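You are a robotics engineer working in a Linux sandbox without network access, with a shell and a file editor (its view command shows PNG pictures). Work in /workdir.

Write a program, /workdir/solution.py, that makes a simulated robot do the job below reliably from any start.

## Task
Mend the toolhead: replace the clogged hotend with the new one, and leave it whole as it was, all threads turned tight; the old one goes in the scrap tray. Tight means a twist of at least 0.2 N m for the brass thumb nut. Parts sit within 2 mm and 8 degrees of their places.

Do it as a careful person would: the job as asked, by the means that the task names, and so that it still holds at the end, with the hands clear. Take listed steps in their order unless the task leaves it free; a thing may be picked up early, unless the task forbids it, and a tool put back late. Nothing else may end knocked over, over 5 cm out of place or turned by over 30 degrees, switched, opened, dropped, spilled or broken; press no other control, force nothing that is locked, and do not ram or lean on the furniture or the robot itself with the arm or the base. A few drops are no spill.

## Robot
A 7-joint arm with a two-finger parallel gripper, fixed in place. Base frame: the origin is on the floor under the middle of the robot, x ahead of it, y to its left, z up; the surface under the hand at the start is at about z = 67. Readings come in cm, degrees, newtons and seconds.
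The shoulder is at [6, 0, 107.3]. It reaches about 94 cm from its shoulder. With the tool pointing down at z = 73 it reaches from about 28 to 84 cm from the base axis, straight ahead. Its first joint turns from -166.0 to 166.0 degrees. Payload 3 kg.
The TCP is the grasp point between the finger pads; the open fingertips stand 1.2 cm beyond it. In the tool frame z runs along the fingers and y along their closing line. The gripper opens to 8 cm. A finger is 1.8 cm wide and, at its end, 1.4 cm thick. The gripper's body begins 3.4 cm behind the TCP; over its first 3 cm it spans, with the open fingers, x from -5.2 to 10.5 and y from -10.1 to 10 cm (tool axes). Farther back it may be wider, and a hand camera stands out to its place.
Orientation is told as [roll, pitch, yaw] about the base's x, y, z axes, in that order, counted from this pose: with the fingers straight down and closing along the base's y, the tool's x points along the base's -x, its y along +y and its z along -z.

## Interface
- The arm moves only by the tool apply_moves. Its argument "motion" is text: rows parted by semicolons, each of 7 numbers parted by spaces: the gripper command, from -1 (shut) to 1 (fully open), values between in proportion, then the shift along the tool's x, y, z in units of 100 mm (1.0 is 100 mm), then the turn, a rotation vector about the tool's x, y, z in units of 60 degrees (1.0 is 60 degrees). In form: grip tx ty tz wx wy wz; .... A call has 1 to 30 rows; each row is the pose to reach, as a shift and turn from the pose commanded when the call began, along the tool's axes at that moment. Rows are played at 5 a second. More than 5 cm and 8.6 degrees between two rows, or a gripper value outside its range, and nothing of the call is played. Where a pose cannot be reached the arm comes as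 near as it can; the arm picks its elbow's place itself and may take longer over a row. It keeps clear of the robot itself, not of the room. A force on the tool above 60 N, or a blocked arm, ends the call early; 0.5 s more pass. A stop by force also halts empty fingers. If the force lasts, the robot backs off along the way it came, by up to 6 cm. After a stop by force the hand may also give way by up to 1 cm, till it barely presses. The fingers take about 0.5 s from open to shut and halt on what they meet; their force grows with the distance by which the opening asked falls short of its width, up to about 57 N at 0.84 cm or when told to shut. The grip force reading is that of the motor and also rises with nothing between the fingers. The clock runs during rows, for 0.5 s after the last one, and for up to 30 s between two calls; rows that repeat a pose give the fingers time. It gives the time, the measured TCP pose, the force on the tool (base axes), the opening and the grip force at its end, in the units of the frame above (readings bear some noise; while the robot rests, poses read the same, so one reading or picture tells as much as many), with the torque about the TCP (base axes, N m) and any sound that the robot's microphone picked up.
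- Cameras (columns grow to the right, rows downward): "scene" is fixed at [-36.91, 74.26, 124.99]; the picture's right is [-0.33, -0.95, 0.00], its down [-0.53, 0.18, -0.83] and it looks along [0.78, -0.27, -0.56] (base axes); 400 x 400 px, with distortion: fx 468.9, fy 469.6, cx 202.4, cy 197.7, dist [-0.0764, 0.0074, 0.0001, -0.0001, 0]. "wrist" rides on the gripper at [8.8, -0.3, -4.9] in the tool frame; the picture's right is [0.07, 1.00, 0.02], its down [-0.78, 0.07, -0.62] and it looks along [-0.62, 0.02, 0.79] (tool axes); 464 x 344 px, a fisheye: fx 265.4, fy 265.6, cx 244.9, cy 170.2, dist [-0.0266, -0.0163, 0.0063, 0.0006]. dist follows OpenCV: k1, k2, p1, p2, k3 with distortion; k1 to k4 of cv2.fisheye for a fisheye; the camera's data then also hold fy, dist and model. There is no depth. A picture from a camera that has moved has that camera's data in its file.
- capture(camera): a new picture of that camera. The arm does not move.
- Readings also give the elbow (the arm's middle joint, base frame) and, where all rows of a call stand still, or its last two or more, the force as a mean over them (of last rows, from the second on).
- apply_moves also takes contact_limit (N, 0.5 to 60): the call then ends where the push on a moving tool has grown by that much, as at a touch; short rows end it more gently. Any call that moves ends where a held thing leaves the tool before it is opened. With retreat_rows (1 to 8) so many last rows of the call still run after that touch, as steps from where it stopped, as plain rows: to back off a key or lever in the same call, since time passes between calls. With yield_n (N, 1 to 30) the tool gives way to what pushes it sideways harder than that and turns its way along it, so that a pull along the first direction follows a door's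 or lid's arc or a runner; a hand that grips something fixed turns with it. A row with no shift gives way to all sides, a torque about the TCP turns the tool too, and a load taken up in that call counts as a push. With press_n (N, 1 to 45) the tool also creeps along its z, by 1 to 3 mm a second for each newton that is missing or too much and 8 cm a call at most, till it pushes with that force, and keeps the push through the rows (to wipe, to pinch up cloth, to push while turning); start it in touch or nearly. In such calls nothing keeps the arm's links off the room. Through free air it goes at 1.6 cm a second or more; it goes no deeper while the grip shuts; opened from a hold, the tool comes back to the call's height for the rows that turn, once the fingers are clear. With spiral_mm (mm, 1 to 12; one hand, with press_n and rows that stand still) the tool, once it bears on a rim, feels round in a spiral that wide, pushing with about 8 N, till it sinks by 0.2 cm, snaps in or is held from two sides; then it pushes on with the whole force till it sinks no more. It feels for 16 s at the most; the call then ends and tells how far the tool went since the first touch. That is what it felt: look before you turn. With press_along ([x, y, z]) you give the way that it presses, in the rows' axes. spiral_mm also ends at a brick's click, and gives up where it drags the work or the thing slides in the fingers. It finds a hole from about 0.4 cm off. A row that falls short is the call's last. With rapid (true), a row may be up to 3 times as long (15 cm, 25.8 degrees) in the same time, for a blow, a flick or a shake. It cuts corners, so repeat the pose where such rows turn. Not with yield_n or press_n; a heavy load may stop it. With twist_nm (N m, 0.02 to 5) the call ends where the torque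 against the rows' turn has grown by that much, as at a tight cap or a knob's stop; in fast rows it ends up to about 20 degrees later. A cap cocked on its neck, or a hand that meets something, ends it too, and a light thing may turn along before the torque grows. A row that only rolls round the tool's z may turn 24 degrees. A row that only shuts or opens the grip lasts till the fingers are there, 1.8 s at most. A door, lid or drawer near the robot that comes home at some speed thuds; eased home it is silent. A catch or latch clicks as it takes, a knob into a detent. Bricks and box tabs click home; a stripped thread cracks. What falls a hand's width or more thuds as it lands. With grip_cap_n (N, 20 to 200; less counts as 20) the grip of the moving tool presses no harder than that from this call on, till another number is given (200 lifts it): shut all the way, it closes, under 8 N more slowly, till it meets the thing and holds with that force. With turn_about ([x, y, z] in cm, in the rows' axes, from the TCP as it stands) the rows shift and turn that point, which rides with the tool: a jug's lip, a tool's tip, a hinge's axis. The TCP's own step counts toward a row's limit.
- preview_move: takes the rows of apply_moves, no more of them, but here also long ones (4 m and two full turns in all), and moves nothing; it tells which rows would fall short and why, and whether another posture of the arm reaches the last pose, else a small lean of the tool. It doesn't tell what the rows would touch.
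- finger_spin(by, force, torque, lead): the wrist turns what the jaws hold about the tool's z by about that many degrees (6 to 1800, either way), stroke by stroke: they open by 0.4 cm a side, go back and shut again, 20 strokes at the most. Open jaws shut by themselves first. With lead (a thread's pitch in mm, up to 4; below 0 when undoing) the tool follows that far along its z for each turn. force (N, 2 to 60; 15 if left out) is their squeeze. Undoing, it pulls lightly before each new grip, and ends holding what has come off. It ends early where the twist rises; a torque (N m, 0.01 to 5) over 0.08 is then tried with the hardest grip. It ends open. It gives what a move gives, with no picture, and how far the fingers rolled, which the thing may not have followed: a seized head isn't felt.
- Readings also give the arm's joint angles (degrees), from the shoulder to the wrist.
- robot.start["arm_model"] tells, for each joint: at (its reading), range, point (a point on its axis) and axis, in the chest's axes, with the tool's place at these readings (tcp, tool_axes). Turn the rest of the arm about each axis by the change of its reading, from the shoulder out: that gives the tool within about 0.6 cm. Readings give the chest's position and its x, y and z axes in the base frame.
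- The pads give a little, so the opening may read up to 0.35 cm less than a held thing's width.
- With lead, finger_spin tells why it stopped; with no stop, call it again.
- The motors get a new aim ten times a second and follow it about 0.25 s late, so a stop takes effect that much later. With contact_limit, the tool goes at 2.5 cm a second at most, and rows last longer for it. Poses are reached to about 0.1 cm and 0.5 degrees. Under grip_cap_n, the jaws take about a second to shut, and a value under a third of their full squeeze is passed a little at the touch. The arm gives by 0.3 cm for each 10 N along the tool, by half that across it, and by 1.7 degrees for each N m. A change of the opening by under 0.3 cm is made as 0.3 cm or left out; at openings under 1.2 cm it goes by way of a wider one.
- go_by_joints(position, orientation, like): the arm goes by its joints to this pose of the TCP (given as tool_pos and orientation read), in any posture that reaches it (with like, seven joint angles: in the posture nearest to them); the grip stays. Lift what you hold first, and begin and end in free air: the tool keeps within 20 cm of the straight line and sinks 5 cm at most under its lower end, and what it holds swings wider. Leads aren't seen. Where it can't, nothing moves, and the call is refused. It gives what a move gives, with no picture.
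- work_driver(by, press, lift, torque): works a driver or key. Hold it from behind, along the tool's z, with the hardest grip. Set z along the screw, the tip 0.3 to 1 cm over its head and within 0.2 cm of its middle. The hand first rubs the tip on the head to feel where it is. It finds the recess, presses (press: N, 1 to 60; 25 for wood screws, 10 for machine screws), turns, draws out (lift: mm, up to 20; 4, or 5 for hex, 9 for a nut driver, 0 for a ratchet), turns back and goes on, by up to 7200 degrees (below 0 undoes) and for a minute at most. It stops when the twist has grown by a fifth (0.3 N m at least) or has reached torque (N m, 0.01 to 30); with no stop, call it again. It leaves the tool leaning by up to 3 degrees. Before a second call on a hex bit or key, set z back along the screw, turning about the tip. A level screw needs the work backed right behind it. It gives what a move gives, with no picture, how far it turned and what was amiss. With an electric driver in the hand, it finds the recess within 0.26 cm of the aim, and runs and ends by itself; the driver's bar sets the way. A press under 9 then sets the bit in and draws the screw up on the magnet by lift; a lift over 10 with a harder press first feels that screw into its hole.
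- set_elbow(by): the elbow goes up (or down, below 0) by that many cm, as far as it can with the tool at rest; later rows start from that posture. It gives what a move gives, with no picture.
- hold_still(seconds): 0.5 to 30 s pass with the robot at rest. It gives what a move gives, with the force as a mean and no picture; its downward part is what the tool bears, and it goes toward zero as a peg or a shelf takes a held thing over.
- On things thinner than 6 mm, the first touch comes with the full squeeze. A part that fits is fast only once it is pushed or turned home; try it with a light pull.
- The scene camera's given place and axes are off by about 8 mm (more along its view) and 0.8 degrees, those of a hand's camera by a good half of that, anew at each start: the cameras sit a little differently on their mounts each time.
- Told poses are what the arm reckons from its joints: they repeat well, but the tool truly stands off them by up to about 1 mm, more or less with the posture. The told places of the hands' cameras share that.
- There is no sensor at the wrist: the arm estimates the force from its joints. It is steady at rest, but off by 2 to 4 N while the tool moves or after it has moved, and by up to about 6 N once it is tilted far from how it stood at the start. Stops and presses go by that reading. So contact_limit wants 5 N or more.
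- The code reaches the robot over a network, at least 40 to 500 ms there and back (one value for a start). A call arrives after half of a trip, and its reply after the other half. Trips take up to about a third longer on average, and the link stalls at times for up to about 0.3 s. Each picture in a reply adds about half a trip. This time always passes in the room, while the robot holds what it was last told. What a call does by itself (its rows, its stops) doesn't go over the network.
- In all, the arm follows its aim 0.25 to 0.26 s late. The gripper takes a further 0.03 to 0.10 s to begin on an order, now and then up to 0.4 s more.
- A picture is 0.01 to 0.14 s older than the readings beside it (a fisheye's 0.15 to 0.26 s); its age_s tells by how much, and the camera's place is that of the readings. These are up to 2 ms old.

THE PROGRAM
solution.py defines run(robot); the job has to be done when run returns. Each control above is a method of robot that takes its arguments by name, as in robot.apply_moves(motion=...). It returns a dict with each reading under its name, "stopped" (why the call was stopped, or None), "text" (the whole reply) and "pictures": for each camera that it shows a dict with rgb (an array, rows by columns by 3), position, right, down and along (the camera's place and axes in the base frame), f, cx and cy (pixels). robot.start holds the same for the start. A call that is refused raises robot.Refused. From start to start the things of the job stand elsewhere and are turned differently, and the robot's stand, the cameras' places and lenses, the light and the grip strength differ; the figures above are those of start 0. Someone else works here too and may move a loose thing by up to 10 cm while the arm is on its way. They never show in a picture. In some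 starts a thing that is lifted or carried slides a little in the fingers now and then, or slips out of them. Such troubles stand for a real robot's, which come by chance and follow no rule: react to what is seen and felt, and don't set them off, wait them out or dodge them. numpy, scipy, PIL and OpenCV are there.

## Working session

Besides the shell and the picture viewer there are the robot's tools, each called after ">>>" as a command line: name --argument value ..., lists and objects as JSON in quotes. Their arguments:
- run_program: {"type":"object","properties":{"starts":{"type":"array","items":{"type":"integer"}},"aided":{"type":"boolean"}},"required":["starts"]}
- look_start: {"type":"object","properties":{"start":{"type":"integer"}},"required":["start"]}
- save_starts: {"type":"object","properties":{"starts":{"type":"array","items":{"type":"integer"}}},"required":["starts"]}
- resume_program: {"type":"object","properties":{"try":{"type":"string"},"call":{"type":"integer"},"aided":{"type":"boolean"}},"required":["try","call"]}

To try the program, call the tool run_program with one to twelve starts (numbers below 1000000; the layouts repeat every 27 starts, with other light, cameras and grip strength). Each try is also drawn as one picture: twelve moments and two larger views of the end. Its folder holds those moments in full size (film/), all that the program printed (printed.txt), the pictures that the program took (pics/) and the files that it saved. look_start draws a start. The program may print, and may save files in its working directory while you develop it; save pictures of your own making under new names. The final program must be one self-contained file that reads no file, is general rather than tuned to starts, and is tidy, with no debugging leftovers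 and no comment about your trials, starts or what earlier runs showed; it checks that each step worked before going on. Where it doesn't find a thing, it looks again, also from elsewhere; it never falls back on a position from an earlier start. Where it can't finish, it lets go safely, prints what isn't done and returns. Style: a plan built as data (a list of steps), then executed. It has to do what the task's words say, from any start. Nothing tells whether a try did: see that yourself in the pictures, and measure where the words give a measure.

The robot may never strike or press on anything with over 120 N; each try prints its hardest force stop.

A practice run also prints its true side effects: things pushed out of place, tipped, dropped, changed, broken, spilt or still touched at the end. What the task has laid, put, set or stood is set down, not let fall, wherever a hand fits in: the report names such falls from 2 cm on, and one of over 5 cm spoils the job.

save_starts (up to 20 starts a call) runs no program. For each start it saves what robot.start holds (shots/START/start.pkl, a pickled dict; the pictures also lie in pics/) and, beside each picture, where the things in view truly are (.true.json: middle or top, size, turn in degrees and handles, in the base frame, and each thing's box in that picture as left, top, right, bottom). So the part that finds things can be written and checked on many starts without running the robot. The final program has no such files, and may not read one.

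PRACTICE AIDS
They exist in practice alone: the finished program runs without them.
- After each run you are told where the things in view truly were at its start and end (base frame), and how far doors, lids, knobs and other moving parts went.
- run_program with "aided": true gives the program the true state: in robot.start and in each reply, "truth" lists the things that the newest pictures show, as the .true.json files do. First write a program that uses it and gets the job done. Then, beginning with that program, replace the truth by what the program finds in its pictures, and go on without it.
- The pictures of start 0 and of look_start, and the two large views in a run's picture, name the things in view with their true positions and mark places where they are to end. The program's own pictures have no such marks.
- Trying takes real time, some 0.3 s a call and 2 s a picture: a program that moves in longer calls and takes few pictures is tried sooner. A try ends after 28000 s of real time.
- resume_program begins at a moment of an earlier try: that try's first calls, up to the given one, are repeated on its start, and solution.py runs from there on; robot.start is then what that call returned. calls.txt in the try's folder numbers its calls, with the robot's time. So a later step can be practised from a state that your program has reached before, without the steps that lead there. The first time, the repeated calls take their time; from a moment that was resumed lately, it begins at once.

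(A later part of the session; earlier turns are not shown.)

```bash
cd /workdir && cat src/40_finding.py src/45_parts.py src/47_scene.py
```

```text
# ---------------------------------------------------------------- finding things

class Palette:
    """How the paints look in this light."""

    scatter = np.float32(np.abs(TONES) * [0, 0.15, 0.17] + [0.2, 0.025, 0.045])

    def __init__(self, view):
        pixels = view.grid(3)
        fingers = pixels[view.paints([], pixels)[1] == PAINT["hand"]]
        self.tones = TONES + np.median(tone(view.colours(fingers)), 0) - TONES[PAINT["hand"]]

    def learn(self, views, bodies):
        """Takes the tones from views of bodies whose poses are known."""
        paints = np.concatenate([view.paints(bodies, view.grid(4))[1] for view in views])
        tones = np.vstack([tone(view.colours(view.grid(4))) for view in views])
        for name in ("bench", "white", "grey", "green", "orange", "brass", "knurl"):
            self.tones[PAINT[name]] = np.median(tones[paints == PAINT[name]], 0)

    def unlike(self, tones, paints):
        """How unlike the tones are to the paints, as a negative log likelihood."""
        scatter = self.scatter[paints]
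        distance = (((tones - self.tones[paints]) / scatter) ** 2).sum(-1)
        return 2.5 * np.log1p(distance / 3) + np.log(scatter.prod(-1))

    def shows(self, rgb, names):
        """Where the colours are more like one of the named paints than like any other."""
        tones = tone(rgb)
        costs = [self.unlike(tones, paint) for paint in range(len(TONES))]
        return np.isin(np.argmin(costs, 0), [PAINT[name] for name in names])

    def blobs(self, view, names):
        """The pixels of each patch of the named paints, largest first."""
        labels, _ = ndimage.label(ndimage.binary_opening(self.shows(view.rgb, names), np.ones((3, 3))))
        patches = [np.column_stack(where[::-1])
                   for where in ndimage.value_indices(labels, ignore_value=0).values()]
        return sorted((patch for patch in patches if len(patch) >= 20 and view.covers(patch.mean(0))),
                      key=len, reverse=True)

    def support(self, view, shape, poses, scene):
        """For each pose, how much better the shape explains the colours there than the scene
        does without it, as a mean over its pixels."""
        place = poses[0][:3, 3]
        radius = 2 * shape.radius * view.focal[0] / norm(place - view.pose[:3, 3])
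        pixels = view.grid(max(1, int(radius / 22)))
        pixels = pixels[norm(pixels - view.project(place), axis=1) < radius]
        tones, rays = tone(view.colours(pixels)), view.rays(pixels)
        behind, paints = view.paints(scene, pixels)
        without, gains = self.unlike(tones, paints), []
        for pose in poses:
            depth, paints = shape.cast(pose, view.pose[:3, 3], rays)
            seen = depth < behind
            gain = np.clip(without[seen] - self.unlike(tones[seen], paints[seen]), -3, 3)
            gains.append(gain.sum() / (seen.sum() + 10))
        return np.array(gains)


UNIT_SHAPES = [Shape(MOUNT), Shape(SHROUD), Shape(NUT), Shape(NUT)]


def assembly(pose, slack=(0.1, 0.1)):
    """The bodies of the whole toolhead; slack is how far each nut stands above its seat."""
    nuts = [shift(0, side * STUD_Y, POST_TOP + PLATE_TOP + gap) for side, gap in zip(SIDES, slack)]
    return [(shape, pose @ seat) for shape, seat in zip(UNIT_SHAPES, [shift(), shift(z=POST_TOP), *nuts])]


def spot_toolhead(view, palette):
    """The toolhead's pose in one view, taken to be of the design's size, or None. It is known by
    two brass nuts with orange between them, and from its drawings by the bench around it."""
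    best, most = None, 0.5
    camera = view.pose[:3, 3]
    nuts = [view.on_level(patch.mean(0), camera[2] - 1) - camera
            for patch in palette.blobs(view, ["brass"])[:25]]
    plate = [(x, y, POST_TOP + PLATE_TOP) for x in (-1.7, -1, 1, 1.7) for y in (-3.3, -2.6, 2.6, 3.3)]
    around = [(x, y, 0) for x in (-8, 8) for y in range(-9, 10, 2)]
    for first, second in itertools.permutations(nuts, 2):
        middle, drop = (first + second) / 2, 2 * STUD_Y / (norm(second - first) + 1e-6)
        start = (shift(*camera + middle * drop) @ turn(z=heading(second - first) - 90)
                 @ shift(z=-POST_TOP - PLATE_TOP - NUT_TOP))
        orange, paper = (palette.shows(view.colours(view.project(apply(start, points))), names).mean()
                         for points, names in ((plate, ["orange", "knurl"]), (around, ["paper"])))
        if not 12 < drop < 65 or orange < 0.4 or paper > 0.6:
            continue

        def build(x):
            return assembly(shift(*middle * x[0]) @ start @ shift(x[1], x[2]) @ turn(z=x[3]))

        x, (confirmed,) = fit([view], build, [3, 1, 1, 5], (5, 3, 2, 2))
        if confirmed > most:
            best, most = build(x)[0][1], confirmed
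    return best


# ---------------------------------------------------------------- the loose things

class Part:
    """A loose thing, and where it was last seen. Each kind tells how it is found and held."""

    solids = []             # its design
    marks = []              # the paints by which it is spotted,
    mark = (0, 0, 0)        # their middle
    area = (0, 0)           # and the least and most that can be seen of them (square cm)
    rests = [turn()]        # the ways in which it can lie
    yaws = range(0, 360, 15)
    holds = []              # (point between the pads, width there, fingertips' reach past it)
    spins, rolls, leans = (0, 180), (0,), (0,)  # how the hand may stand to it; 0 is square
    entry = 0.0             # how deep it enters its seat,
    sway = 0.0              # how far it is wiggled to find the way in,
    leeway = 0.14           # and how far off it may then seem to sit
    nudges = [(0, 0), (0, 0), (0.06, 0), (-0.06, 0), (0, 0.06), (0, -0.06), (0.12, 0), (-0.12, 0)]

    def __init__(self, name, size, seat=None, parking=(-12, -6)):
        self.name, self.size, self.seat, self.parking = name, size, seat, parking
        self.shape = Shape(self.solids, size)
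        self.pose = None

    def righted(self, pose):
        """Of the poses (in the toolhead's frame) that look alike, the one nearest to how the part is used."""
        return pose

    def gripped(self, grip):
        """A pose in the tool's frame as the pads make it: midway between them, and along them."""
        closing = grip[1, :3]
        grip = grip @ turn(*np.degrees(np.cross(unit(self.pinched(closing)), closing)))
        return shift(y=-grip[1, 3]) @ grip

    def pinched(self, closing):
        """The direction, in the part's frame and near to closing, in which the pads can press it."""
        return np.round(closing)

    def settled(self, pose):
        """A measured pose, rid of a slight tilt in which the part would not stay."""
        return pose

    def grips(self):
        """The ways to hold it: (drawback, its pose in the tool's frame, its width there)."""
        for (index, (point, width, reach)), spin, roll, lean in itertools.product(
                enumerate(self.holds), self.spins, self.rolls, self.leans):
            tool = (shift(*self.size * np.array(point)) @ turn(x=roll) @ turn(z=spin) @ DOWN
                    @ turn(y=lean) @ shift(z=self.size * reach - TIP))
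            lasting = lean - np.clip(lean, *LEANS)  # the tilt with which it could be set down at best
            yield 25 * index + abs(roll) + abs(lean) + 5 * abs(lasting), inv(tool), self.size * width

    def is_square(self, grip):
        """Whether it can be fitted from this pose in the tool's frame."""
        point = apply(grip, self.size * np.array(self.holds[0][0]))
        return (abs(grip[1, 2]) < 0.1 and abs(grip[0, 2]) < 0.2 and grip[2, 2] < 0 and grip[0, 0] < -0.9
                and abs(point[0]) < 0.5 and TIP - 1.2 < point[2] < TIP)


class Nut(Part):
    solids, marks, mark, area = NUT, ["brass", "knurl"], (0, 0, 1.2), (1.2, 9)
    rests = [turn(y=tilt) for tilt in range(0, 181, 30)]
    holds = [((0, 0, 1.31), 2.3, 0.5)]
    spins, leans = range(0, 360, 30), range(-180, 180, 5)

    def righted(self, pose):
        return pose @ turn(z=heading(pose[2]))

    def gripped(self, grip):
        return super().gripped(grip @ turn(z=heading(grip[1]) - 90))


class Shroud(Part):
    solids, marks, mark, area = SHROUD, ["orange"], (0, 3.9, PLATE_TOP), (4, 45)
    holds = [((0, 0, 1.0), 3.76, 0.35)]
    spins = (0, 90, 180, 270)
    entry = STUD_TOP - POST_TOP

    def righted(self, pose):
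        return pose if pose[0, 0] > 0 else pose @ turn(z=180)


class Hotend(Part):
    solids, marks, mark, area = hotend("blue", "steel", "brass"), ["blue"], (-2.15, 0, 0), (0.8, 9)
    holds = [((x, 0, 0), 2.05, 0.7) for x in (0, -0.7, 0.7, -2.2)] + [((2.4, 0, 0), 1.45, 0.6)]
    rolls, leans = (0, -5, 5, -10, 10, -18, 18, -30, 30, -45, 45), (0, -12, 12, -24, 24, -36, 36, 46)
    entry, sway, leeway = 1.2, 0.16, 0.25
    nudges = [(0, 0), (0, 0), (-0.12, 0), (0.12, 0), (0, 0.1), (0, -0.1)]

    def righted(self, pose):
        return max((pose @ turn(x=roll) for roll in range(0, 360, 90)), key=lambda same: same[2, 2])

    def pinched(self, closing):
        return closing * [0, 1, 1]

    def settled(self, pose):
        roll = wrap(4 * heading(pose[2, 2:0:-1])) / 4
        return pose @ turn(x=-roll) if abs(roll) < 12 else pose


class CloggedHotend(Hotend):
    solids, marks, mark, area = hotend("burnt", "burnt", "burnt"), ["burnt", "hole"], (-0.4, 0, 0), (3, 40)


class Tray(Part):
    marks, mark, area, yaws = ["red"], (0, 0, 1.3), (35, 200), range(0, 180, 10)

    def __init__(self, name, measures):
        self.solids = tray(*measures)
        super().__init__(name, 1.0)


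# ---------------------------------------------------------------- the workplace

CELL, MAP_REACH = 0.25, 42.0
SKY = 2000.0  # the height from which the maps are drawn


class Scene:
    """What is known of the workplace. Its maps lie in the toolhead's frame."""

    def __init__(self, head, size, palette):
        self.head, self.size, self.palette = head, size, palette
        self.mount = Shape(MOUNT, size)
        cradle = shift(*size * CRADLE)
        nuts = [Nut(name, size, shift(0, size * side * STUD_Y, size * (POST_TOP + PLATE_TOP)), (-9, 9 * side))
                for name, side in zip(("right nut", "left nut"), SIDES)]
        mounted = [*nuts, Shroud("shroud", size, shift(z=size * POST_TOP), (-10, 0)),
                   CloggedHotend("clogged hotend", size, cradle)]
        for part in mounted:
            part.pose = head @ part.seat
        self.parts = {part.name: part for part in [*mounted, Hotend("new hotend", size, cradle)]}
        x, y = np.mgrid[-MAP_REACH:MAP_REACH:CELL, -MAP_REACH:MAP_REACH:CELL]
        self.cells = np.stack([x, y, 0 * x], -1)
        self.bare = np.zeros(x.shape, bool)  # where the bench has been seen free of other things
        self.clutter = np.zeros(x.shape)     # how high the other things may stand

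    @property
    def bench(self):
        return self.head[2, 3]

    def bodies(self, but=None):
        return [(self.mount, self.head)] + [(part.shape, part.pose) for part in self.parts.values()
                                            if part is not but and part.pose is not None]

    def read(self, chart, points):
        """A map's values under the points."""
        cells = np.rint((apply(inv(self.head), points)[..., :2] + MAP_REACH) / CELL).astype(int)
        return chart[tuple(np.moveaxis(np.clip(cells, 0, len(chart) - 1), -1, 0))]

    def heights(self, but=None, margin=0.0):
        """A map of how high things stand above the bench, each widened by the margin."""
        sky = self.head[:3, 3] + SKY * UP
        rays = apply(self.head, self.cells.reshape(-1, 3)) - sky
        known = SKY * (1 - cast(self.bodies(but), sky, rays)[0]).reshape(self.bare.shape)
        return ndimage.maximum_filter(np.maximum(known, self.clutter), 2 * round(margin / CELL) + 1)

    def sink(self, heights, points):
        """How deep the deepest of the points lies under a map of heights."""
        return (self.read(heights, points) + self.bench - points[..., 2]).max(-1)

    def map_bench(self, views):
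        """Maps the bare bench, low clutter, and the leaflets that slope up behind the toolhead."""
        seen, bare, shaded, paper = np.zeros((4, *self.bare.shape), bool)
        for view in views:
            pixels = view.project(apply(self.head, self.cells))
            shown = view.covers(pixels)
            shown[shown] = np.isinf(view.paints(self.bodies(), pixels[shown])[0])
            seen |= shown
            for chart, paints in ((bare, ["bench"]), (shaded, ["burnt", "brass"]), (paper, ["paper", "white"])):
                chart[shown] |= self.palette.shows(view.colours(pixels[shown]), paints)
        low = ndimage.binary_opening(seen & ~bare & ~shaded, np.ones((5, 5)))
        self.clutter[:] = 0
        low &= ~ndimage.binary_propagation(low & (self.heights(margin=1.0) > 0), mask=low)
        sheet = ndimage.binary_opening(paper & ~bare & (self.cells[..., 0] > 8), np.ones((4, 10)))
        slope = 1.5 * CELL * np.cumsum(np.maximum.accumulate(sheet, 0), 0)
        self.clutter = np.maximum(0.8 * low, np.minimum(ndimage.grey_closing(slope, (1, 40)), 30))
        self.bare = ndimage.binary_closing(bare, np.ones((5, 5)))

    def free_place(self, part):
        """The free place on the bench that is nearest to where the part is best kept, or None."""
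        room = CELL * ndimage.distance_transform_edt(self.bare & (self.heights(but=part) <= 0))
        places = self.cells[::4, ::4].reshape(-1, 3)
        places = places[np.argsort(norm(places[:, :2] - part.parking, axis=1))[:900]]
        free = self.read(room, apply(self.head, places[:, None] + part.shape.skin[::3])).min(1) > 2.6
        return self.head @ shift(*places[free][0]) if free.any() else None

    def refine(self, part, views, start, known=True):
        """The part's pose near where it is known or guessed to be, and how sure it is; sure is
        above 1. For a guess, its colours have to stand out from the surroundings."""
        scene = self.bodies(but=part)
        play, reaches = ((0.3, 4.0), (8, 5, 3, 2)) if known else ((0.5, 12.0), (10, 7, 5, 3, 2))

        def build(x):
            return [(part.shape, shift(*x[:3]) @ start @ turn(*x[3:]))]

        x, shares = fit(views, build, np.repeat(play, 3), reaches, scene, spacing=2.0)
        pose, confirmed = part.settled(build(x)[0][1]), statistics.median_low(shares)
        log("refine", part.name, known, x, np.array(shares), angle_between(pose[:3, 2], UP))  #dev
        if known:
            return pose, min(confirmed, shares[-1]) / 0.25
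        support = max(self.palette.support(view, part.shape, [pose], scene)[0] for view in views)
        return pose, min(confirmed / 0.25, support / 0.5)

    def note(self, part, pose):
        """Takes down a measured pose; a part that is seen in its seat has no play to speak of."""
        seated = part.seat is not None and np.allclose(pose, self.head @ part.seat, atol=0.35)
        part.pose = self.head @ part.seat if seated else pose

    def confirm(self, part, views):
        """Whether the part is still about where it was; its pose is brought up to date."""
        pose, sure = self.refine(part, views, part.pose)
        if sure > 1:
            self.note(part, pose)
        return sure > 1

    def buried(self, part, pose):
        """Whether the part, in this pose, would lie in or under other things."""
        sky, points = self.head[:3, 3] + SKY * UP, apply(pose, part.shape.skin[::3])
        cover = SKY * (1 - cast(self.bodies(but=part), sky, points - sky)[0])
        return np.mean(np.maximum(cover, self.bench - points[:, 2]) > 0.6) > 0.2

    def guesses(self, part, view):
        """Likely poses of the part, from the patches of its colour in a view."""
        scene, camera = self.bodies(but=part), view.pose[:3, 3]
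        mark, scored = part.size * np.array(part.mark), []
        for patch in self.palette.blobs(view, part.marks)[:12]:
            ray = view.rays(patch.mean(0))
            place = view.on_level(patch.mean(0), self.bench + 1)
            area = len(patch) * (norm(place - camera) / view.focal[0]) ** 2
            if not part.area[0] < area < part.area[1] or self.read(self.clutter, place) > 2:
                continue
            if norm(place - self.head[:3, 3]) > MAP_REACH:
                continue
            ground = max(self.bench, camera[2] + ray[2] * cast(scene, camera, ray[None])[0][0])
            for floor, rest in itertools.product({self.bench, ground}, part.rests):
                lying = rest @ shift(*-mark)
                place = view.on_level(patch.mean(0), floor - apply(lying, part.shape.skin)[:, 2].min())
                poses = [shift(*place) @ turn(z=yaw) @ lying for yaw in part.yaws]
                scores = self.palette.support(view, part.shape, poses, scene)
                scored += [(scores[i], poses[i]) for i in np.argsort(-scores)[:max(4 // len(part.rests), 1)]]
        scored.sort(key=lambda pair: -pair[0])
        return itertools.islice((pose for score, pose in scored if score > 0 and not self.buried(part, pose)), 6)

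    def locate(self, part, views):
        """Whether the part is found in the views; its pose is brought up to date."""
        found = [self.refine(part, views, guess, known=False) for view in views for guess in self.guesses(part, view)]
        found = [(self.head @ part.righted(inv(self.head) @ pose), sure)
                 for pose, sure in found if sure > 1 and not self.buried(part, pose)]
        if part.pose is not None:
            pose, sure = self.refine(part, views, part.pose)
            found += [(pose, 1.2 * sure)] if sure > 1 else []
        if found:
            self.note(part, max(found, key=lambda pair: pair[1])[0])
        return bool(found)

    def in_hand(self, part, view, tool, grip):
        """The held part's pose in the tool's frame, near grip, or None if it isn't made out."""
        scene = self.bodies(but=part)
        slides = [shift(x, 0, z) @ turn(y=pitch) @ grip for x in np.linspace(-1, 1, 9)
                  for z in np.linspace(-0.75, 0.75, 7) for pitch in (-20, 0, 20)]
        gains = self.palette.support(view, part.shape, [tool @ slide for slide in slides], scene)
        found = []
        for start, pitch, favour in ((grip, 0.5, 1.2), (slides[np.argmax(gains)], 3, 1.0)):
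            def build(x):
                return [(part.shape, tool @ shift(*x[:3]) @ turn(*x[3:]) @ start)]

            x, (confirmed,) = fit([view], build, [0.15, 0.04, 0.1, 1, pitch, 0.3], (10, 6, 4, 2, 2), scene, 1.5)
            log("in_hand", part.name, x, confirmed, gains.max())  #dev
            found.append((favour * confirmed, inv(tool) @ build(x)[0][1]))
        confirmed, grip = max(found, key=lambda pair: pair[0])
        return grip if confirmed > 0.3 else None

    def measure_tray(self, view):
        """Whether the view shows the scrap tray, a red box of some 10 cm; it is added to the parts."""
        for patch in self.palette.blobs(view, ["red"])[:4]:
            rim = view.on_level(patch, self.bench + 2.6)
            middle, sides, yaw = cv2.minAreaRect(np.float32(rim[:, :2]))
            if not (7 < min(sides) and max(sides) < 18):
                continue
            start = shift(*middle, self.bench) @ turn(z=yaw)
            shape = Shape(tray(*sides, 2.6))

            def build(x):
                return [(shape, start @ shift(x[0], x[1]) @ turn(z=x[2]) @ np.diag([*1 + x[3:], 1]))]

            x, (confirmed,) = fit([view], build, [1, 1, 5, 0.1, 0.1, 0.05], (8, 5, 3, 2), self.bodies())
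            log("tray", sides, x, confirmed)  #dev
            if confirmed > 0.6:
                part = Tray("scrap tray", np.array([*sides, 2.6]) * (1 + x[3:]))
                part.pose = start @ shift(x[0], x[1]) @ turn(z=x[2])
                self.parts[part.name] = part
                return True
        return False

    def head_in(self, view):
        """The toolhead's pose as this view has it, which cancels the arm's error in this posture."""
        def build(x):
            return [(self.mount, self.head @ shift(*x[:3]) @ turn(*x[3:]))]

        x, (confirmed,) = fit([view], build, [0.1] * 3 + [0.15] * 3, (6, 4, 2, 2), self.bodies()[1:], 2.0)
        log("head_in", x, confirmed)  #dev
        return build(x)[0][1] if confirmed > 0.3 else self.head
```

```bash
cd /workdir && cat src/50_arm.py src/60_handler.py
```

```text
# ---------------------------------------------------------------- the arm

SHOULDER = np.array([6.0, 0.0, 107.3])
WRIST_MIDDLE, WRIST_PLAY = -45.0, 140.0  # the last joint's range, less a margin
HARD, LIGHT = 200, 22                    # limits of the grip's force (N)
MAST_FREE = 98.0                         # up to this bearing the forearm is clear of the stand's mast
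OVER_THE_MAST = [(170, 48, 4, 0), (170, 48, 40, -45), (170, 31, 79, -95), (70, 31, 79, -95)]


class Setback(Exception):
    """A step has not worked, and may be tried again."""


def upright(point, yaw, lean=0.0, roll=0.0):
    """A tool pose with the fingers down. The camera looks along yaw; a lean raises it."""
    return shift(*point) @ turn(z=yaw) @ DOWN @ turn(x=roll) @ turn(y=lean)


def yaw_and_tilt(tool):
    """A tool pose's turn about the vertical, and its tilt as a rotation vector."""
    rotation = Rotation.from_matrix((tool @ DOWN)[:3, :3])
    yaw = 2 * np.degrees(np.arctan2(*rotation.as_quat()[2:]))
    return yaw, (Rotation.from_euler("z", -yaw, degrees=True) * rotation).as_rotvec(degrees=True)


def wrist_angle(tool, near=WRIST_MIDDLE):
    """About where the last joint stands in a tool pose."""
    return near + wrap(heading(tool[:3, 3] - SHOULDER) - yaw_and_tilt(tool)[0] - near)


def outstretched(tool):
    """Whether a tool pose takes the wrist too far from the shoulder."""
    outward, fingers = (tool[:3, 3] - SHOULDER) * [1, 1, 0], tool[:3, 2]
    wrist = tool[:3, 3] - 20.7 * fingers - 8.8 * unit(outward - fingers * (fingers @ outward))
    return norm(wrist - SHOULDER) > 70.4


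def comfortable(tool):
    """Whether the arm reaches a tool pose well within its joints' ranges."""
    outward = unit((tool[:3, 3] - SHOULDER) * [1, 1, 0])
    return (tool[2, 2] < -0.65 and tool[:3, 2] @ outward > -0.42 and not outstretched(tool)
            and abs(wrist_angle(tool) - WRIST_MIDDLE) < WRIST_PLAY)


def within_reach(tool, pivot):
    """The tool pose, leant about a point by as much as the arm needs to get there."""
    axis = unit(np.cross(pivot - SHOULDER, UP))
    poses = [shift(*pivot) @ turn(*angle * axis) @ shift(*-pivot) @ tool for angle in range(0, 30, 2)]
    return next((pose for pose in poses if not outstretched(pose)), poses[-1])


class Arm:
    """Moves the hand by poses in the base frame, and keeps the latest readings."""

    def __init__(self, robot):
        self.robot, self.reading = robot, robot.start
        self.aim = self.pose                     # the pose last commanded
        self.opening = self.reading["grip_width"]  # the opening last commanded
        self.eye = np.eye(4)                     # the camera's true pose against its told one

    @property
    def pose(self):
        return tool_pose(self.reading)

    def look(self):
        self.reading = self.robot.hold_still(seconds=0.5)
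        picture = self.robot.capture(camera="wrist")["pictures"]["wrist"]
        keep(picture, self)  #dev
        return View(picture, hand(self.pose, self.reading["grip_width"]), self.eye)

    def play(self, rows, **options):
        """Plays rows of (opening, shift, turn) in cm and degrees; tells whether all were played."""
        rows = np.array(rows, float)
        scaled = rows / [4, 10, 10, 10, 60, 60, 60] - [1, 0, 0, 0, 0, 0, 0]
        scaled[:, 0] = np.clip(scaled[:, 0], -1, 1)
        motion = "; ".join(" ".join(f"{value:.5f}" for value in row) for row in scaled)
        self.reading = self.robot.apply_moves(motion=motion, **options)
        self.opening, last = rows[-1, 0], rows[-1]
        touched = "row's line" in str(self.reading["stopped"])
        if touched:
            way = np.vstack([np.linspace(a, b, 20) for a, b in zip([0 * last, *rows], rows)])
            last = way[np.argmin(norm(apply(self.aim, way[:, 1:4]) - self.pose[:3, 3], axis=1))]
        self.aim = self.aim @ shift(*last[1:4]) @ turn(*last[4:])
        off = inv(self.aim) @ self.pose
        played = not self.reading["stopped"] and norm(off[:3, 3]) < 0.8 and np.trace(off) > 3.995
        if not played and not touched:
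            self.aim = self.pose
        return played

    def open(self, opening, force=HARD):
        """Sends the fingers to an opening, and gives the one at which they halt."""
        self.play([(opening, 0, 0, 0, 0, 0, 0)], grip_cap_n=force)
        return self.reading["grip_width"]

    def line(self, goal, pace):
        """Poses, a row apart, to the goal; the hand turns the way that its last joint allows."""
        (yaw, tilt), (_, last_tilt) = yaw_and_tilt(self.aim), yaw_and_tilt(goal)
        here, way = self.aim[:3, 3], goal[:3, 3] - self.aim[:3, 3]
        swing = (wrap(heading(goal[:3, 3] - SHOULDER) - heading(here - SHOULDER))
                 + wrist_angle(self.aim, self.reading["joint angles"][6]) - wrist_angle(goal))
        count = int(max(norm(way) / pace, np.hypot(swing, norm(last_tilt - tilt)) / 7.5)) + 1
        return [shift(*here + part * way) @ turn(z=yaw + part * swing)
                @ turn(*tilt + part * (last_tilt - tilt)) @ DOWN for part in np.linspace(0, 1, count + 1)]

    def follow(self, poses, pace, **options):
        """Goes through the poses at up to pace cm a row; tells whether it has arrived."""
        path = [self.aim]
        for pose in poses:
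            way = pose[:3, 3] - path[-1][:3, 3]
            count = int(norm(way) / pace / 1.2) + 1
            path += [shift(*way * (step / count - 1)) @ pose for step in range(1, count + 1)]
        for first in range(1, len(path), 30):
            steps = [inv(self.aim) @ pose for pose in path[first:first + 30]]
            rows = [(self.opening, *step[:3, 3], *Rotation.from_matrix(step[:3, :3]).as_rotvec(degrees=True))
                    for step in steps]
            if not self.play(rows, **options):
                return False
        return True

    def move(self, goal, pace=3.5, **options):
        return self.follow(self.line(goal, pace)[1:], pace, **options)

    def feel(self, goal, pace=0.3, limit=6.0):
        """Moves gently to the goal, or till it touches something; tells whether it has arrived."""
        for _ in range(3):
            before = self.pose[:3, 3]
            if self.move(goal, pace, contact_limit=limit):
                return True
            if norm(self.pose[:3, 3] - before) < 0.1:
                break
        return False

    def approach(self, goal, heights):
        """Comes down over the goal by these heights, and learns meanwhile by how much the arm
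        falls beside its aim. Gives the aim that makes up for it."""
        aim = goal
        for height in heights:
            if self.feel(shift(z=height) @ aim):
                aim = shift(*0.8 * (goal - self.pose)[:2, 3]) @ aim
        return aim

    def wiggle(self, goal, sway):
        """Sinks slowly to the goal, swaying along the tool's x, or till it meets something."""
        rise = (self.aim - goal)[2, 3]
        self.follow([shift(z=rise * (1 - row / 28)) @ goal @ shift(x=sway * np.sin(row * np.pi / 4))
                     for row in range(1, 29)], 1.0, contact_limit=7)

    def swing(self, bearing, reach, height, lean):
        """Goes by the joints, elbow up, to a place that is counted from the shoulder."""
        tool = upright(SHOULDER + apply(turn(z=bearing), [reach, 0, height]), bearing, lean)
        angles = Rotation.from_matrix((tool @ DOWN)[:3, :3]).as_euler("xyz", degrees=True)
        self.reading = self.robot.go_by_joints(position=tool[:3, 3].tolist(), orientation=angles.tolist(),
                                               like=[float(bearing), 0, 0, 110, 0, 60, 0])
        self.aim = self.pose

    def swing_round(self, *place):
        """Likewise, but over the stand's mast if the arm is behind it."""
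        try:
            self.swing(*place)
        except self.robot.Refused:
            if heading(self.aim[:3, 3] - SHOULDER) < MAST_FREE:
                raise
            for stop in [*OVER_THE_MAST, place]:
                self.swing(*stop)


# ---------------------------------------------------------------- handling things

SQUEEZE = 0.9  # how far under a thing's width the fingers are sent to carry it

# Where the toolhead is looked for: degrees round from where the hand starts, and cm from the shoulder.
SCAN = [(swing + offset, reach) for reach, offset in ((57, 0), (64, -12), (46, -6))
        for swing in (0, -24, 24, -48, 48, -72, 72)]
# Places to look from, in the toolhead's frame: x, y, z, yaw and lean of the hand.
MEASURING_VIEWS = [(0, 0, 17, 0, 0), (1, -1, 11, -50, 0), (0, 0, 12, 0, -15), (2, 0, 10, 0, 0),
                   (0, 0, 12, 0, 20), (0, 1, 11, 70, 0), (-1, 0, 11, 140, 0)]
SURVEY_VIEWS = [(-1, 10, 24, 0, 0), (-5, 8, 24, 0, 20), (-5, -10, 24, 0, 20), (-1, -12, 24, 0, 0)]
SEARCH_VIEWS = [(2, -4, 16, 90, 10), (0, 0, 18, 160, 10), (2, 6, 16, -50, 10), (0, -20, 20, 60, 10)]


class Handler:
    """Finds, takes, carries and sets down the parts."""

    def __init__(self, robot):
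        self.arm = Arm(robot)
        self.home = self.arm.pose[:3, 3]
        self.scene = None
        self.held, self.grip, self.width = None, None, 0.0  # grip: its pose in the tool's frame
        self.missed = []  # the tool poses of grips that have failed

    def hull(self, opening):
        """Points on the hand and on what it holds, in the tool's frame."""
        bodies = hand(np.eye(4), opening) + ([(self.held.shape, self.grip)] if self.held else [])
        return np.vstack([CAMERA.skin, UNDERSIDE, *(apply(pose, shape.skin) for shape, pose in bodies)])

    def check_hold(self):
        """Keeps track of the held part, and notices when it has left the fingers."""
        part, reading = self.held, self.arm.reading
        if not part:
            return
        part.pose = self.arm.pose @ self.grip
        if "left the tool" in str(reading["stopped"]) or reading["grip_width"] < self.width - 0.4:
            self.width = self.arm.open(0.0)
            if self.width < 0.25:
                self.held = None
                raise Setback(f"the {part.name} has slipped out of the fingers")

    def travel(self, goal, opening=None):
        """Goes to the goal, or stops above it, rising no more than it takes to clear everything.
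        Empty fingers go to the opening once they are clear."""
        pace, opening = (2.0, self.arm.opening) if self.held else (3.5, opening)
        heights = self.scene.heights(but=self.held, margin=0.75)
        hull = np.vstack([self.hull(opening), self.hull(self.arm.reading["grip_width"])])
        path = np.array(self.arm.line(goal, pace))
        needed = path[:, 2, 3] + [self.scene.sink(heights, apply(pose, hull)) + 0.7 for pose in path]
        needed = ndimage.maximum_filter1d(needed, 3)
        arch = np.minimum(np.maximum.accumulate(needed), np.maximum.accumulate(needed[::-1])[::-1])
        path[:, 2, 3] = np.maximum(path[:, 2, 3], arch)
        arrived = (path[0] - self.arm.aim)[2, 3] < 0.3 or self.arm.follow(path[:1], pace)
        if arrived:
            self.arm.opening = opening
            arrived = self.arm.follow(path, pace)
        self.check_hold()
        if not arrived:
            self.arm.move(shift(z=2) @ self.arm.aim)
            raise Setback("the arm has not got where it was sent")

    def look_from(self, x, y, z, yaw, lean):
        head = self.scene.head
        self.travel(within_reach(head @ upright((x, y, z), yaw, lean), apply(head, (x, y, 0))), 8.0)
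        return self.arm.look()

    def look_at(self, part, yaw=0):
        x, y, _ = apply(inv(self.scene.head), part.pose[:3, 3]) + apply(turn(z=yaw), [1.5, 0, 0])
        return self.look_from(x, y, 6 + part.shape.radius, yaw, 0)

    def find(self, part):
        """Looks for the part where it was, then all over the bench; a new place is checked closely
        from three sides. Gives the views that show it."""
        before = part.pose
        views = itertools.chain([] if before is None else [self.look_at(part)],
                                (self.look_from(*place) for place in SURVEY_VIEWS + SEARCH_VIEWS))
        for view in views:
            if not self.scene.locate(part, [view]):
                continue
            truth(part)  #dev
            if before is not None and np.allclose(part.pose, before, atol=0.25):
                return [view]
            close = [self.look_at(part, yaw) for yaw in (0, 60, 120)]
            if self.scene.locate(part, close):
                truth(part)  #dev
                return close
        part.pose = None
        raise Setback(f"the {part.name} is nowhere to be seen")

    def choose_grip(self, part):
        """The best grip that leaves the hand clear: the part's pose in it, its width, the opening."""
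        heights, options = self.scene.heights(but=part, margin=CELL), []
        hulls = {}
        for drawback, grip, width in part.grips():
            tool = part.pose @ inv(grip)
            if not comfortable(tool):
                continue
            drawback += 0.02 * abs(wrist_angle(tool)) + 100 * (not part.is_square(part.gripped(grip)))
            drawback += 60 * sum(np.allclose(tool, missed, atol=0.3) for missed in self.missed)
            corners = (0, 0.55 * np.sign(tool[2, 0])) if abs(tool[2, 0]) > 0.3 else (0,)
            for gap, short, corner in itertools.product((1.2, 0.6), (0, 0.2, 0.4, 0.6), corners):
                if width + gap not in hulls:
                    hulls[width + gap] = self.hull(width + gap)
                sink = self.scene.sink(heights, apply(tool @ shift(corner, 0, -short), hulls[width + gap])) + 0.1
                cost = drawback + 60 * short + 20 * abs(corner) - 20 * gap + 2000 * max(sink, 0)
                options.append((cost, sink, shift(-corner, 0, short) @ grip, width, width + gap))
        cost, sink, *choice = min(options, key=lambda option: option[0], default=(0, 1))
        log("grip", part.name, cost, sink, choice and (choice[0][:3, 2], apply(choice[0], part.size * np.array(part.holds[0][0])), choice[2] - choice[1], yaw_and_tilt(part.pose @ inv(choice[0]))[1]))  #dev
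        if sink > 0.5:
            raise Setback(f"there is no room for the fingers at the {part.name}")
        return choice

    def take(self, part):
        """Picks the part up from wherever it lies now."""
        if self.held is part:
            return
        views = self.find(part)
        grip, width, opening = self.choose_grip(part)
        self.travel(part.pose @ inv(grip) @ shift(z=-3.5), opening)
        if not self.scene.confirm(part, [*views, self.arm.look()]):
            raise Setback(f"the {part.name} is no longer where it was")
        truth(part)  #dev
        grip, width, opening = self.choose_grip(part)
        tool = part.pose @ inv(grip)
        self.travel(tool @ shift(z=-2.5), opening)
        self.arm.feel(tool @ shift(z=-2.0), 0.5)
        self.arm.feel(tool, 0.4)
        short = norm((self.arm.pose - tool)[:3, 3])
        if short > 0.35 or abs(self.arm.open(width - SQUEEZE, LIGHT) - width) > 0.45:
            self.missed.append(tool)
            self.back_off(opening)
            raise Setback(f"the fingers have not got hold of the {part.name}")
        self.arm.open(width - SQUEEZE)
        self.hold(part)
        lifted = self.arm.feel(shift(z=1.6) @ self.arm.aim, 0.4, 15)
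        self.check_hold()
        if not lifted:
            self.arm.feel(tool)
            self.let_go()
            raise Setback(f"the {part.name} is caught")

    def hold(self, part):
        self.held, self.width = part, self.arm.reading["grip_width"]
        self.grip = part.gripped(inv(self.arm.pose) @ part.pose)

    def check_grip(self, view):
        """Measures how the held part sits in the fingers, where it may have slid; tells whether
        it could be made out."""
        self.check_hold()
        grip = self.scene.in_hand(self.held, view, self.arm.pose, self.held.gripped(self.grip))
        if grip is not None:
            self.grip = grip
            self.check_hold()  #dev
            truth(self.held)  #dev
        return grip is not None

    def back_off(self, opening):
        self.arm.open(opening, LIGHT)
        self.arm.move(self.arm.aim @ shift(z=-3.0), 1.5)

    def let_go(self):
        self.check_hold()
        self.held = None
        self.back_off(self.width + 1.0)

    def set_down(self, place):
        """Lowers the held part onto the place, as upright as the hand allows, and lets go."""
        self.check_grip(self.arm.look())
        part, up = self.held, self.grip[:3, 2]
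        lean = np.clip(np.degrees(np.arctan2(up[0], -up[2])), *LEANS)
        roll = np.clip(-np.degrees(np.arcsin(up[1])), -15, 15)
        heights, hull = self.scene.heights(but=part, margin=2 * CELL), self.hull(self.width + 1.0)

        def landed(tool):
            return shift(*(place - tool @ self.grip)[:2, 3], place[2, 3] - apply(tool, hull)[:, 2].min()) @ tool

        options = []
        for yaw in range(0, 360, 10):
            tool = landed(place @ upright((0, 0, 0), yaw, lean, roll))
            tool = landed(within_reach(tool, (tool @ self.grip)[:3, 3]))
            askew = angle_between((tool @ self.grip)[:3, 1], self.scene.head[:3, 1])
            sink = self.scene.sink(heights, apply(tool, hull))
            options.append((askew + 500 * max(sink, 0) + 1000 * (not comfortable(tool)), tool))
        tool = min(options, key=lambda option: option[0])[1]
        self.travel(shift(z=1.2) @ tool)
        self.arm.feel(shift(z=0.5) @ tool, 0.5)
        self.arm.feel(shift(z=-1.0) @ tool, 0.2)
        self.check_hold()
        high = (self.arm.pose - tool)[2, 3]
        log("set_down", part.name, lean, roll, high)  #dev
        if not -0.8 < high < 0.8:
            self.arm.move(shift(z=2) @ self.arm.aim)
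            return False
        self.let_go()
        return True

    def set_aside(self, part):
        """Puts the part on a free place of the bench."""
        self.take(part)
        place = self.scene.free_place(part)
        if place is None:
            raise Setback("there is no free place on the bench")
        if not self.set_down(place):
            self.scene.bare &= norm(apply(self.scene.head, self.scene.cells) - place[:3, 3], axis=-1) > 3
            raise Setback(f"something is in the way under the {part.name}")

    def take_square(self, part):
        """Gets the part into the grip in which it is fitted, by way of the bench if need be."""
        for _ in range(5):
            self.take(part)
            if self.check_grip(self.arm.look()) and part.is_square(self.grip):
                return
            self.set_aside(part)
        raise Setback(f"the {part.name} cannot be taken squarely")

    def insert(self, part, seat, depth, nudges, took=lambda: True):
        """Lowers the part to a seat, given in the toolhead's frame, that it enters by depth.
        Where it stands on an edge instead, or took() denies, it is tried a little to the side."""
        self.take_square(part)
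        above = shift(z=depth + 0.7) @ self.scene.head @ seat
        self.travel(above @ inv(self.grip))
        for nudge in nudges:
            self.arm.feel(above @ inv(self.grip), 0.5)
            view = self.arm.look()
            if not (self.check_grip(view) and part.is_square(self.grip)):
                break
            goal = self.scene.head_in(view) @ shift(*nudge) @ seat @ inv(self.grip)
            aim = self.arm.approach(goal, [depth + 0.45, depth + 0.2])
            if part.sway:
                self.arm.wiggle(shift(z=depth - 0.55) @ aim, part.sway)
            self.arm.feel(shift(z=-0.35) @ aim, 0.15, 7)
            self.check_hold()
            log("insert", part.name, nudge, (inv(self.scene.head) @ self.arm.pose - inv(self.scene.head) @ goal)[:3, 3])  #dev
            truth(part)  #dev
            if (self.arm.pose - goal)[2, 3] < 0.35 and took():
                return
            self.arm.feel(shift(z=(goal - self.arm.aim)[2, 3] + depth + 0.7) @ self.arm.aim, 0.5, 20)
        self.set_aside(part)
        raise Setback(f"the {part.name} has not gone into its place")
```

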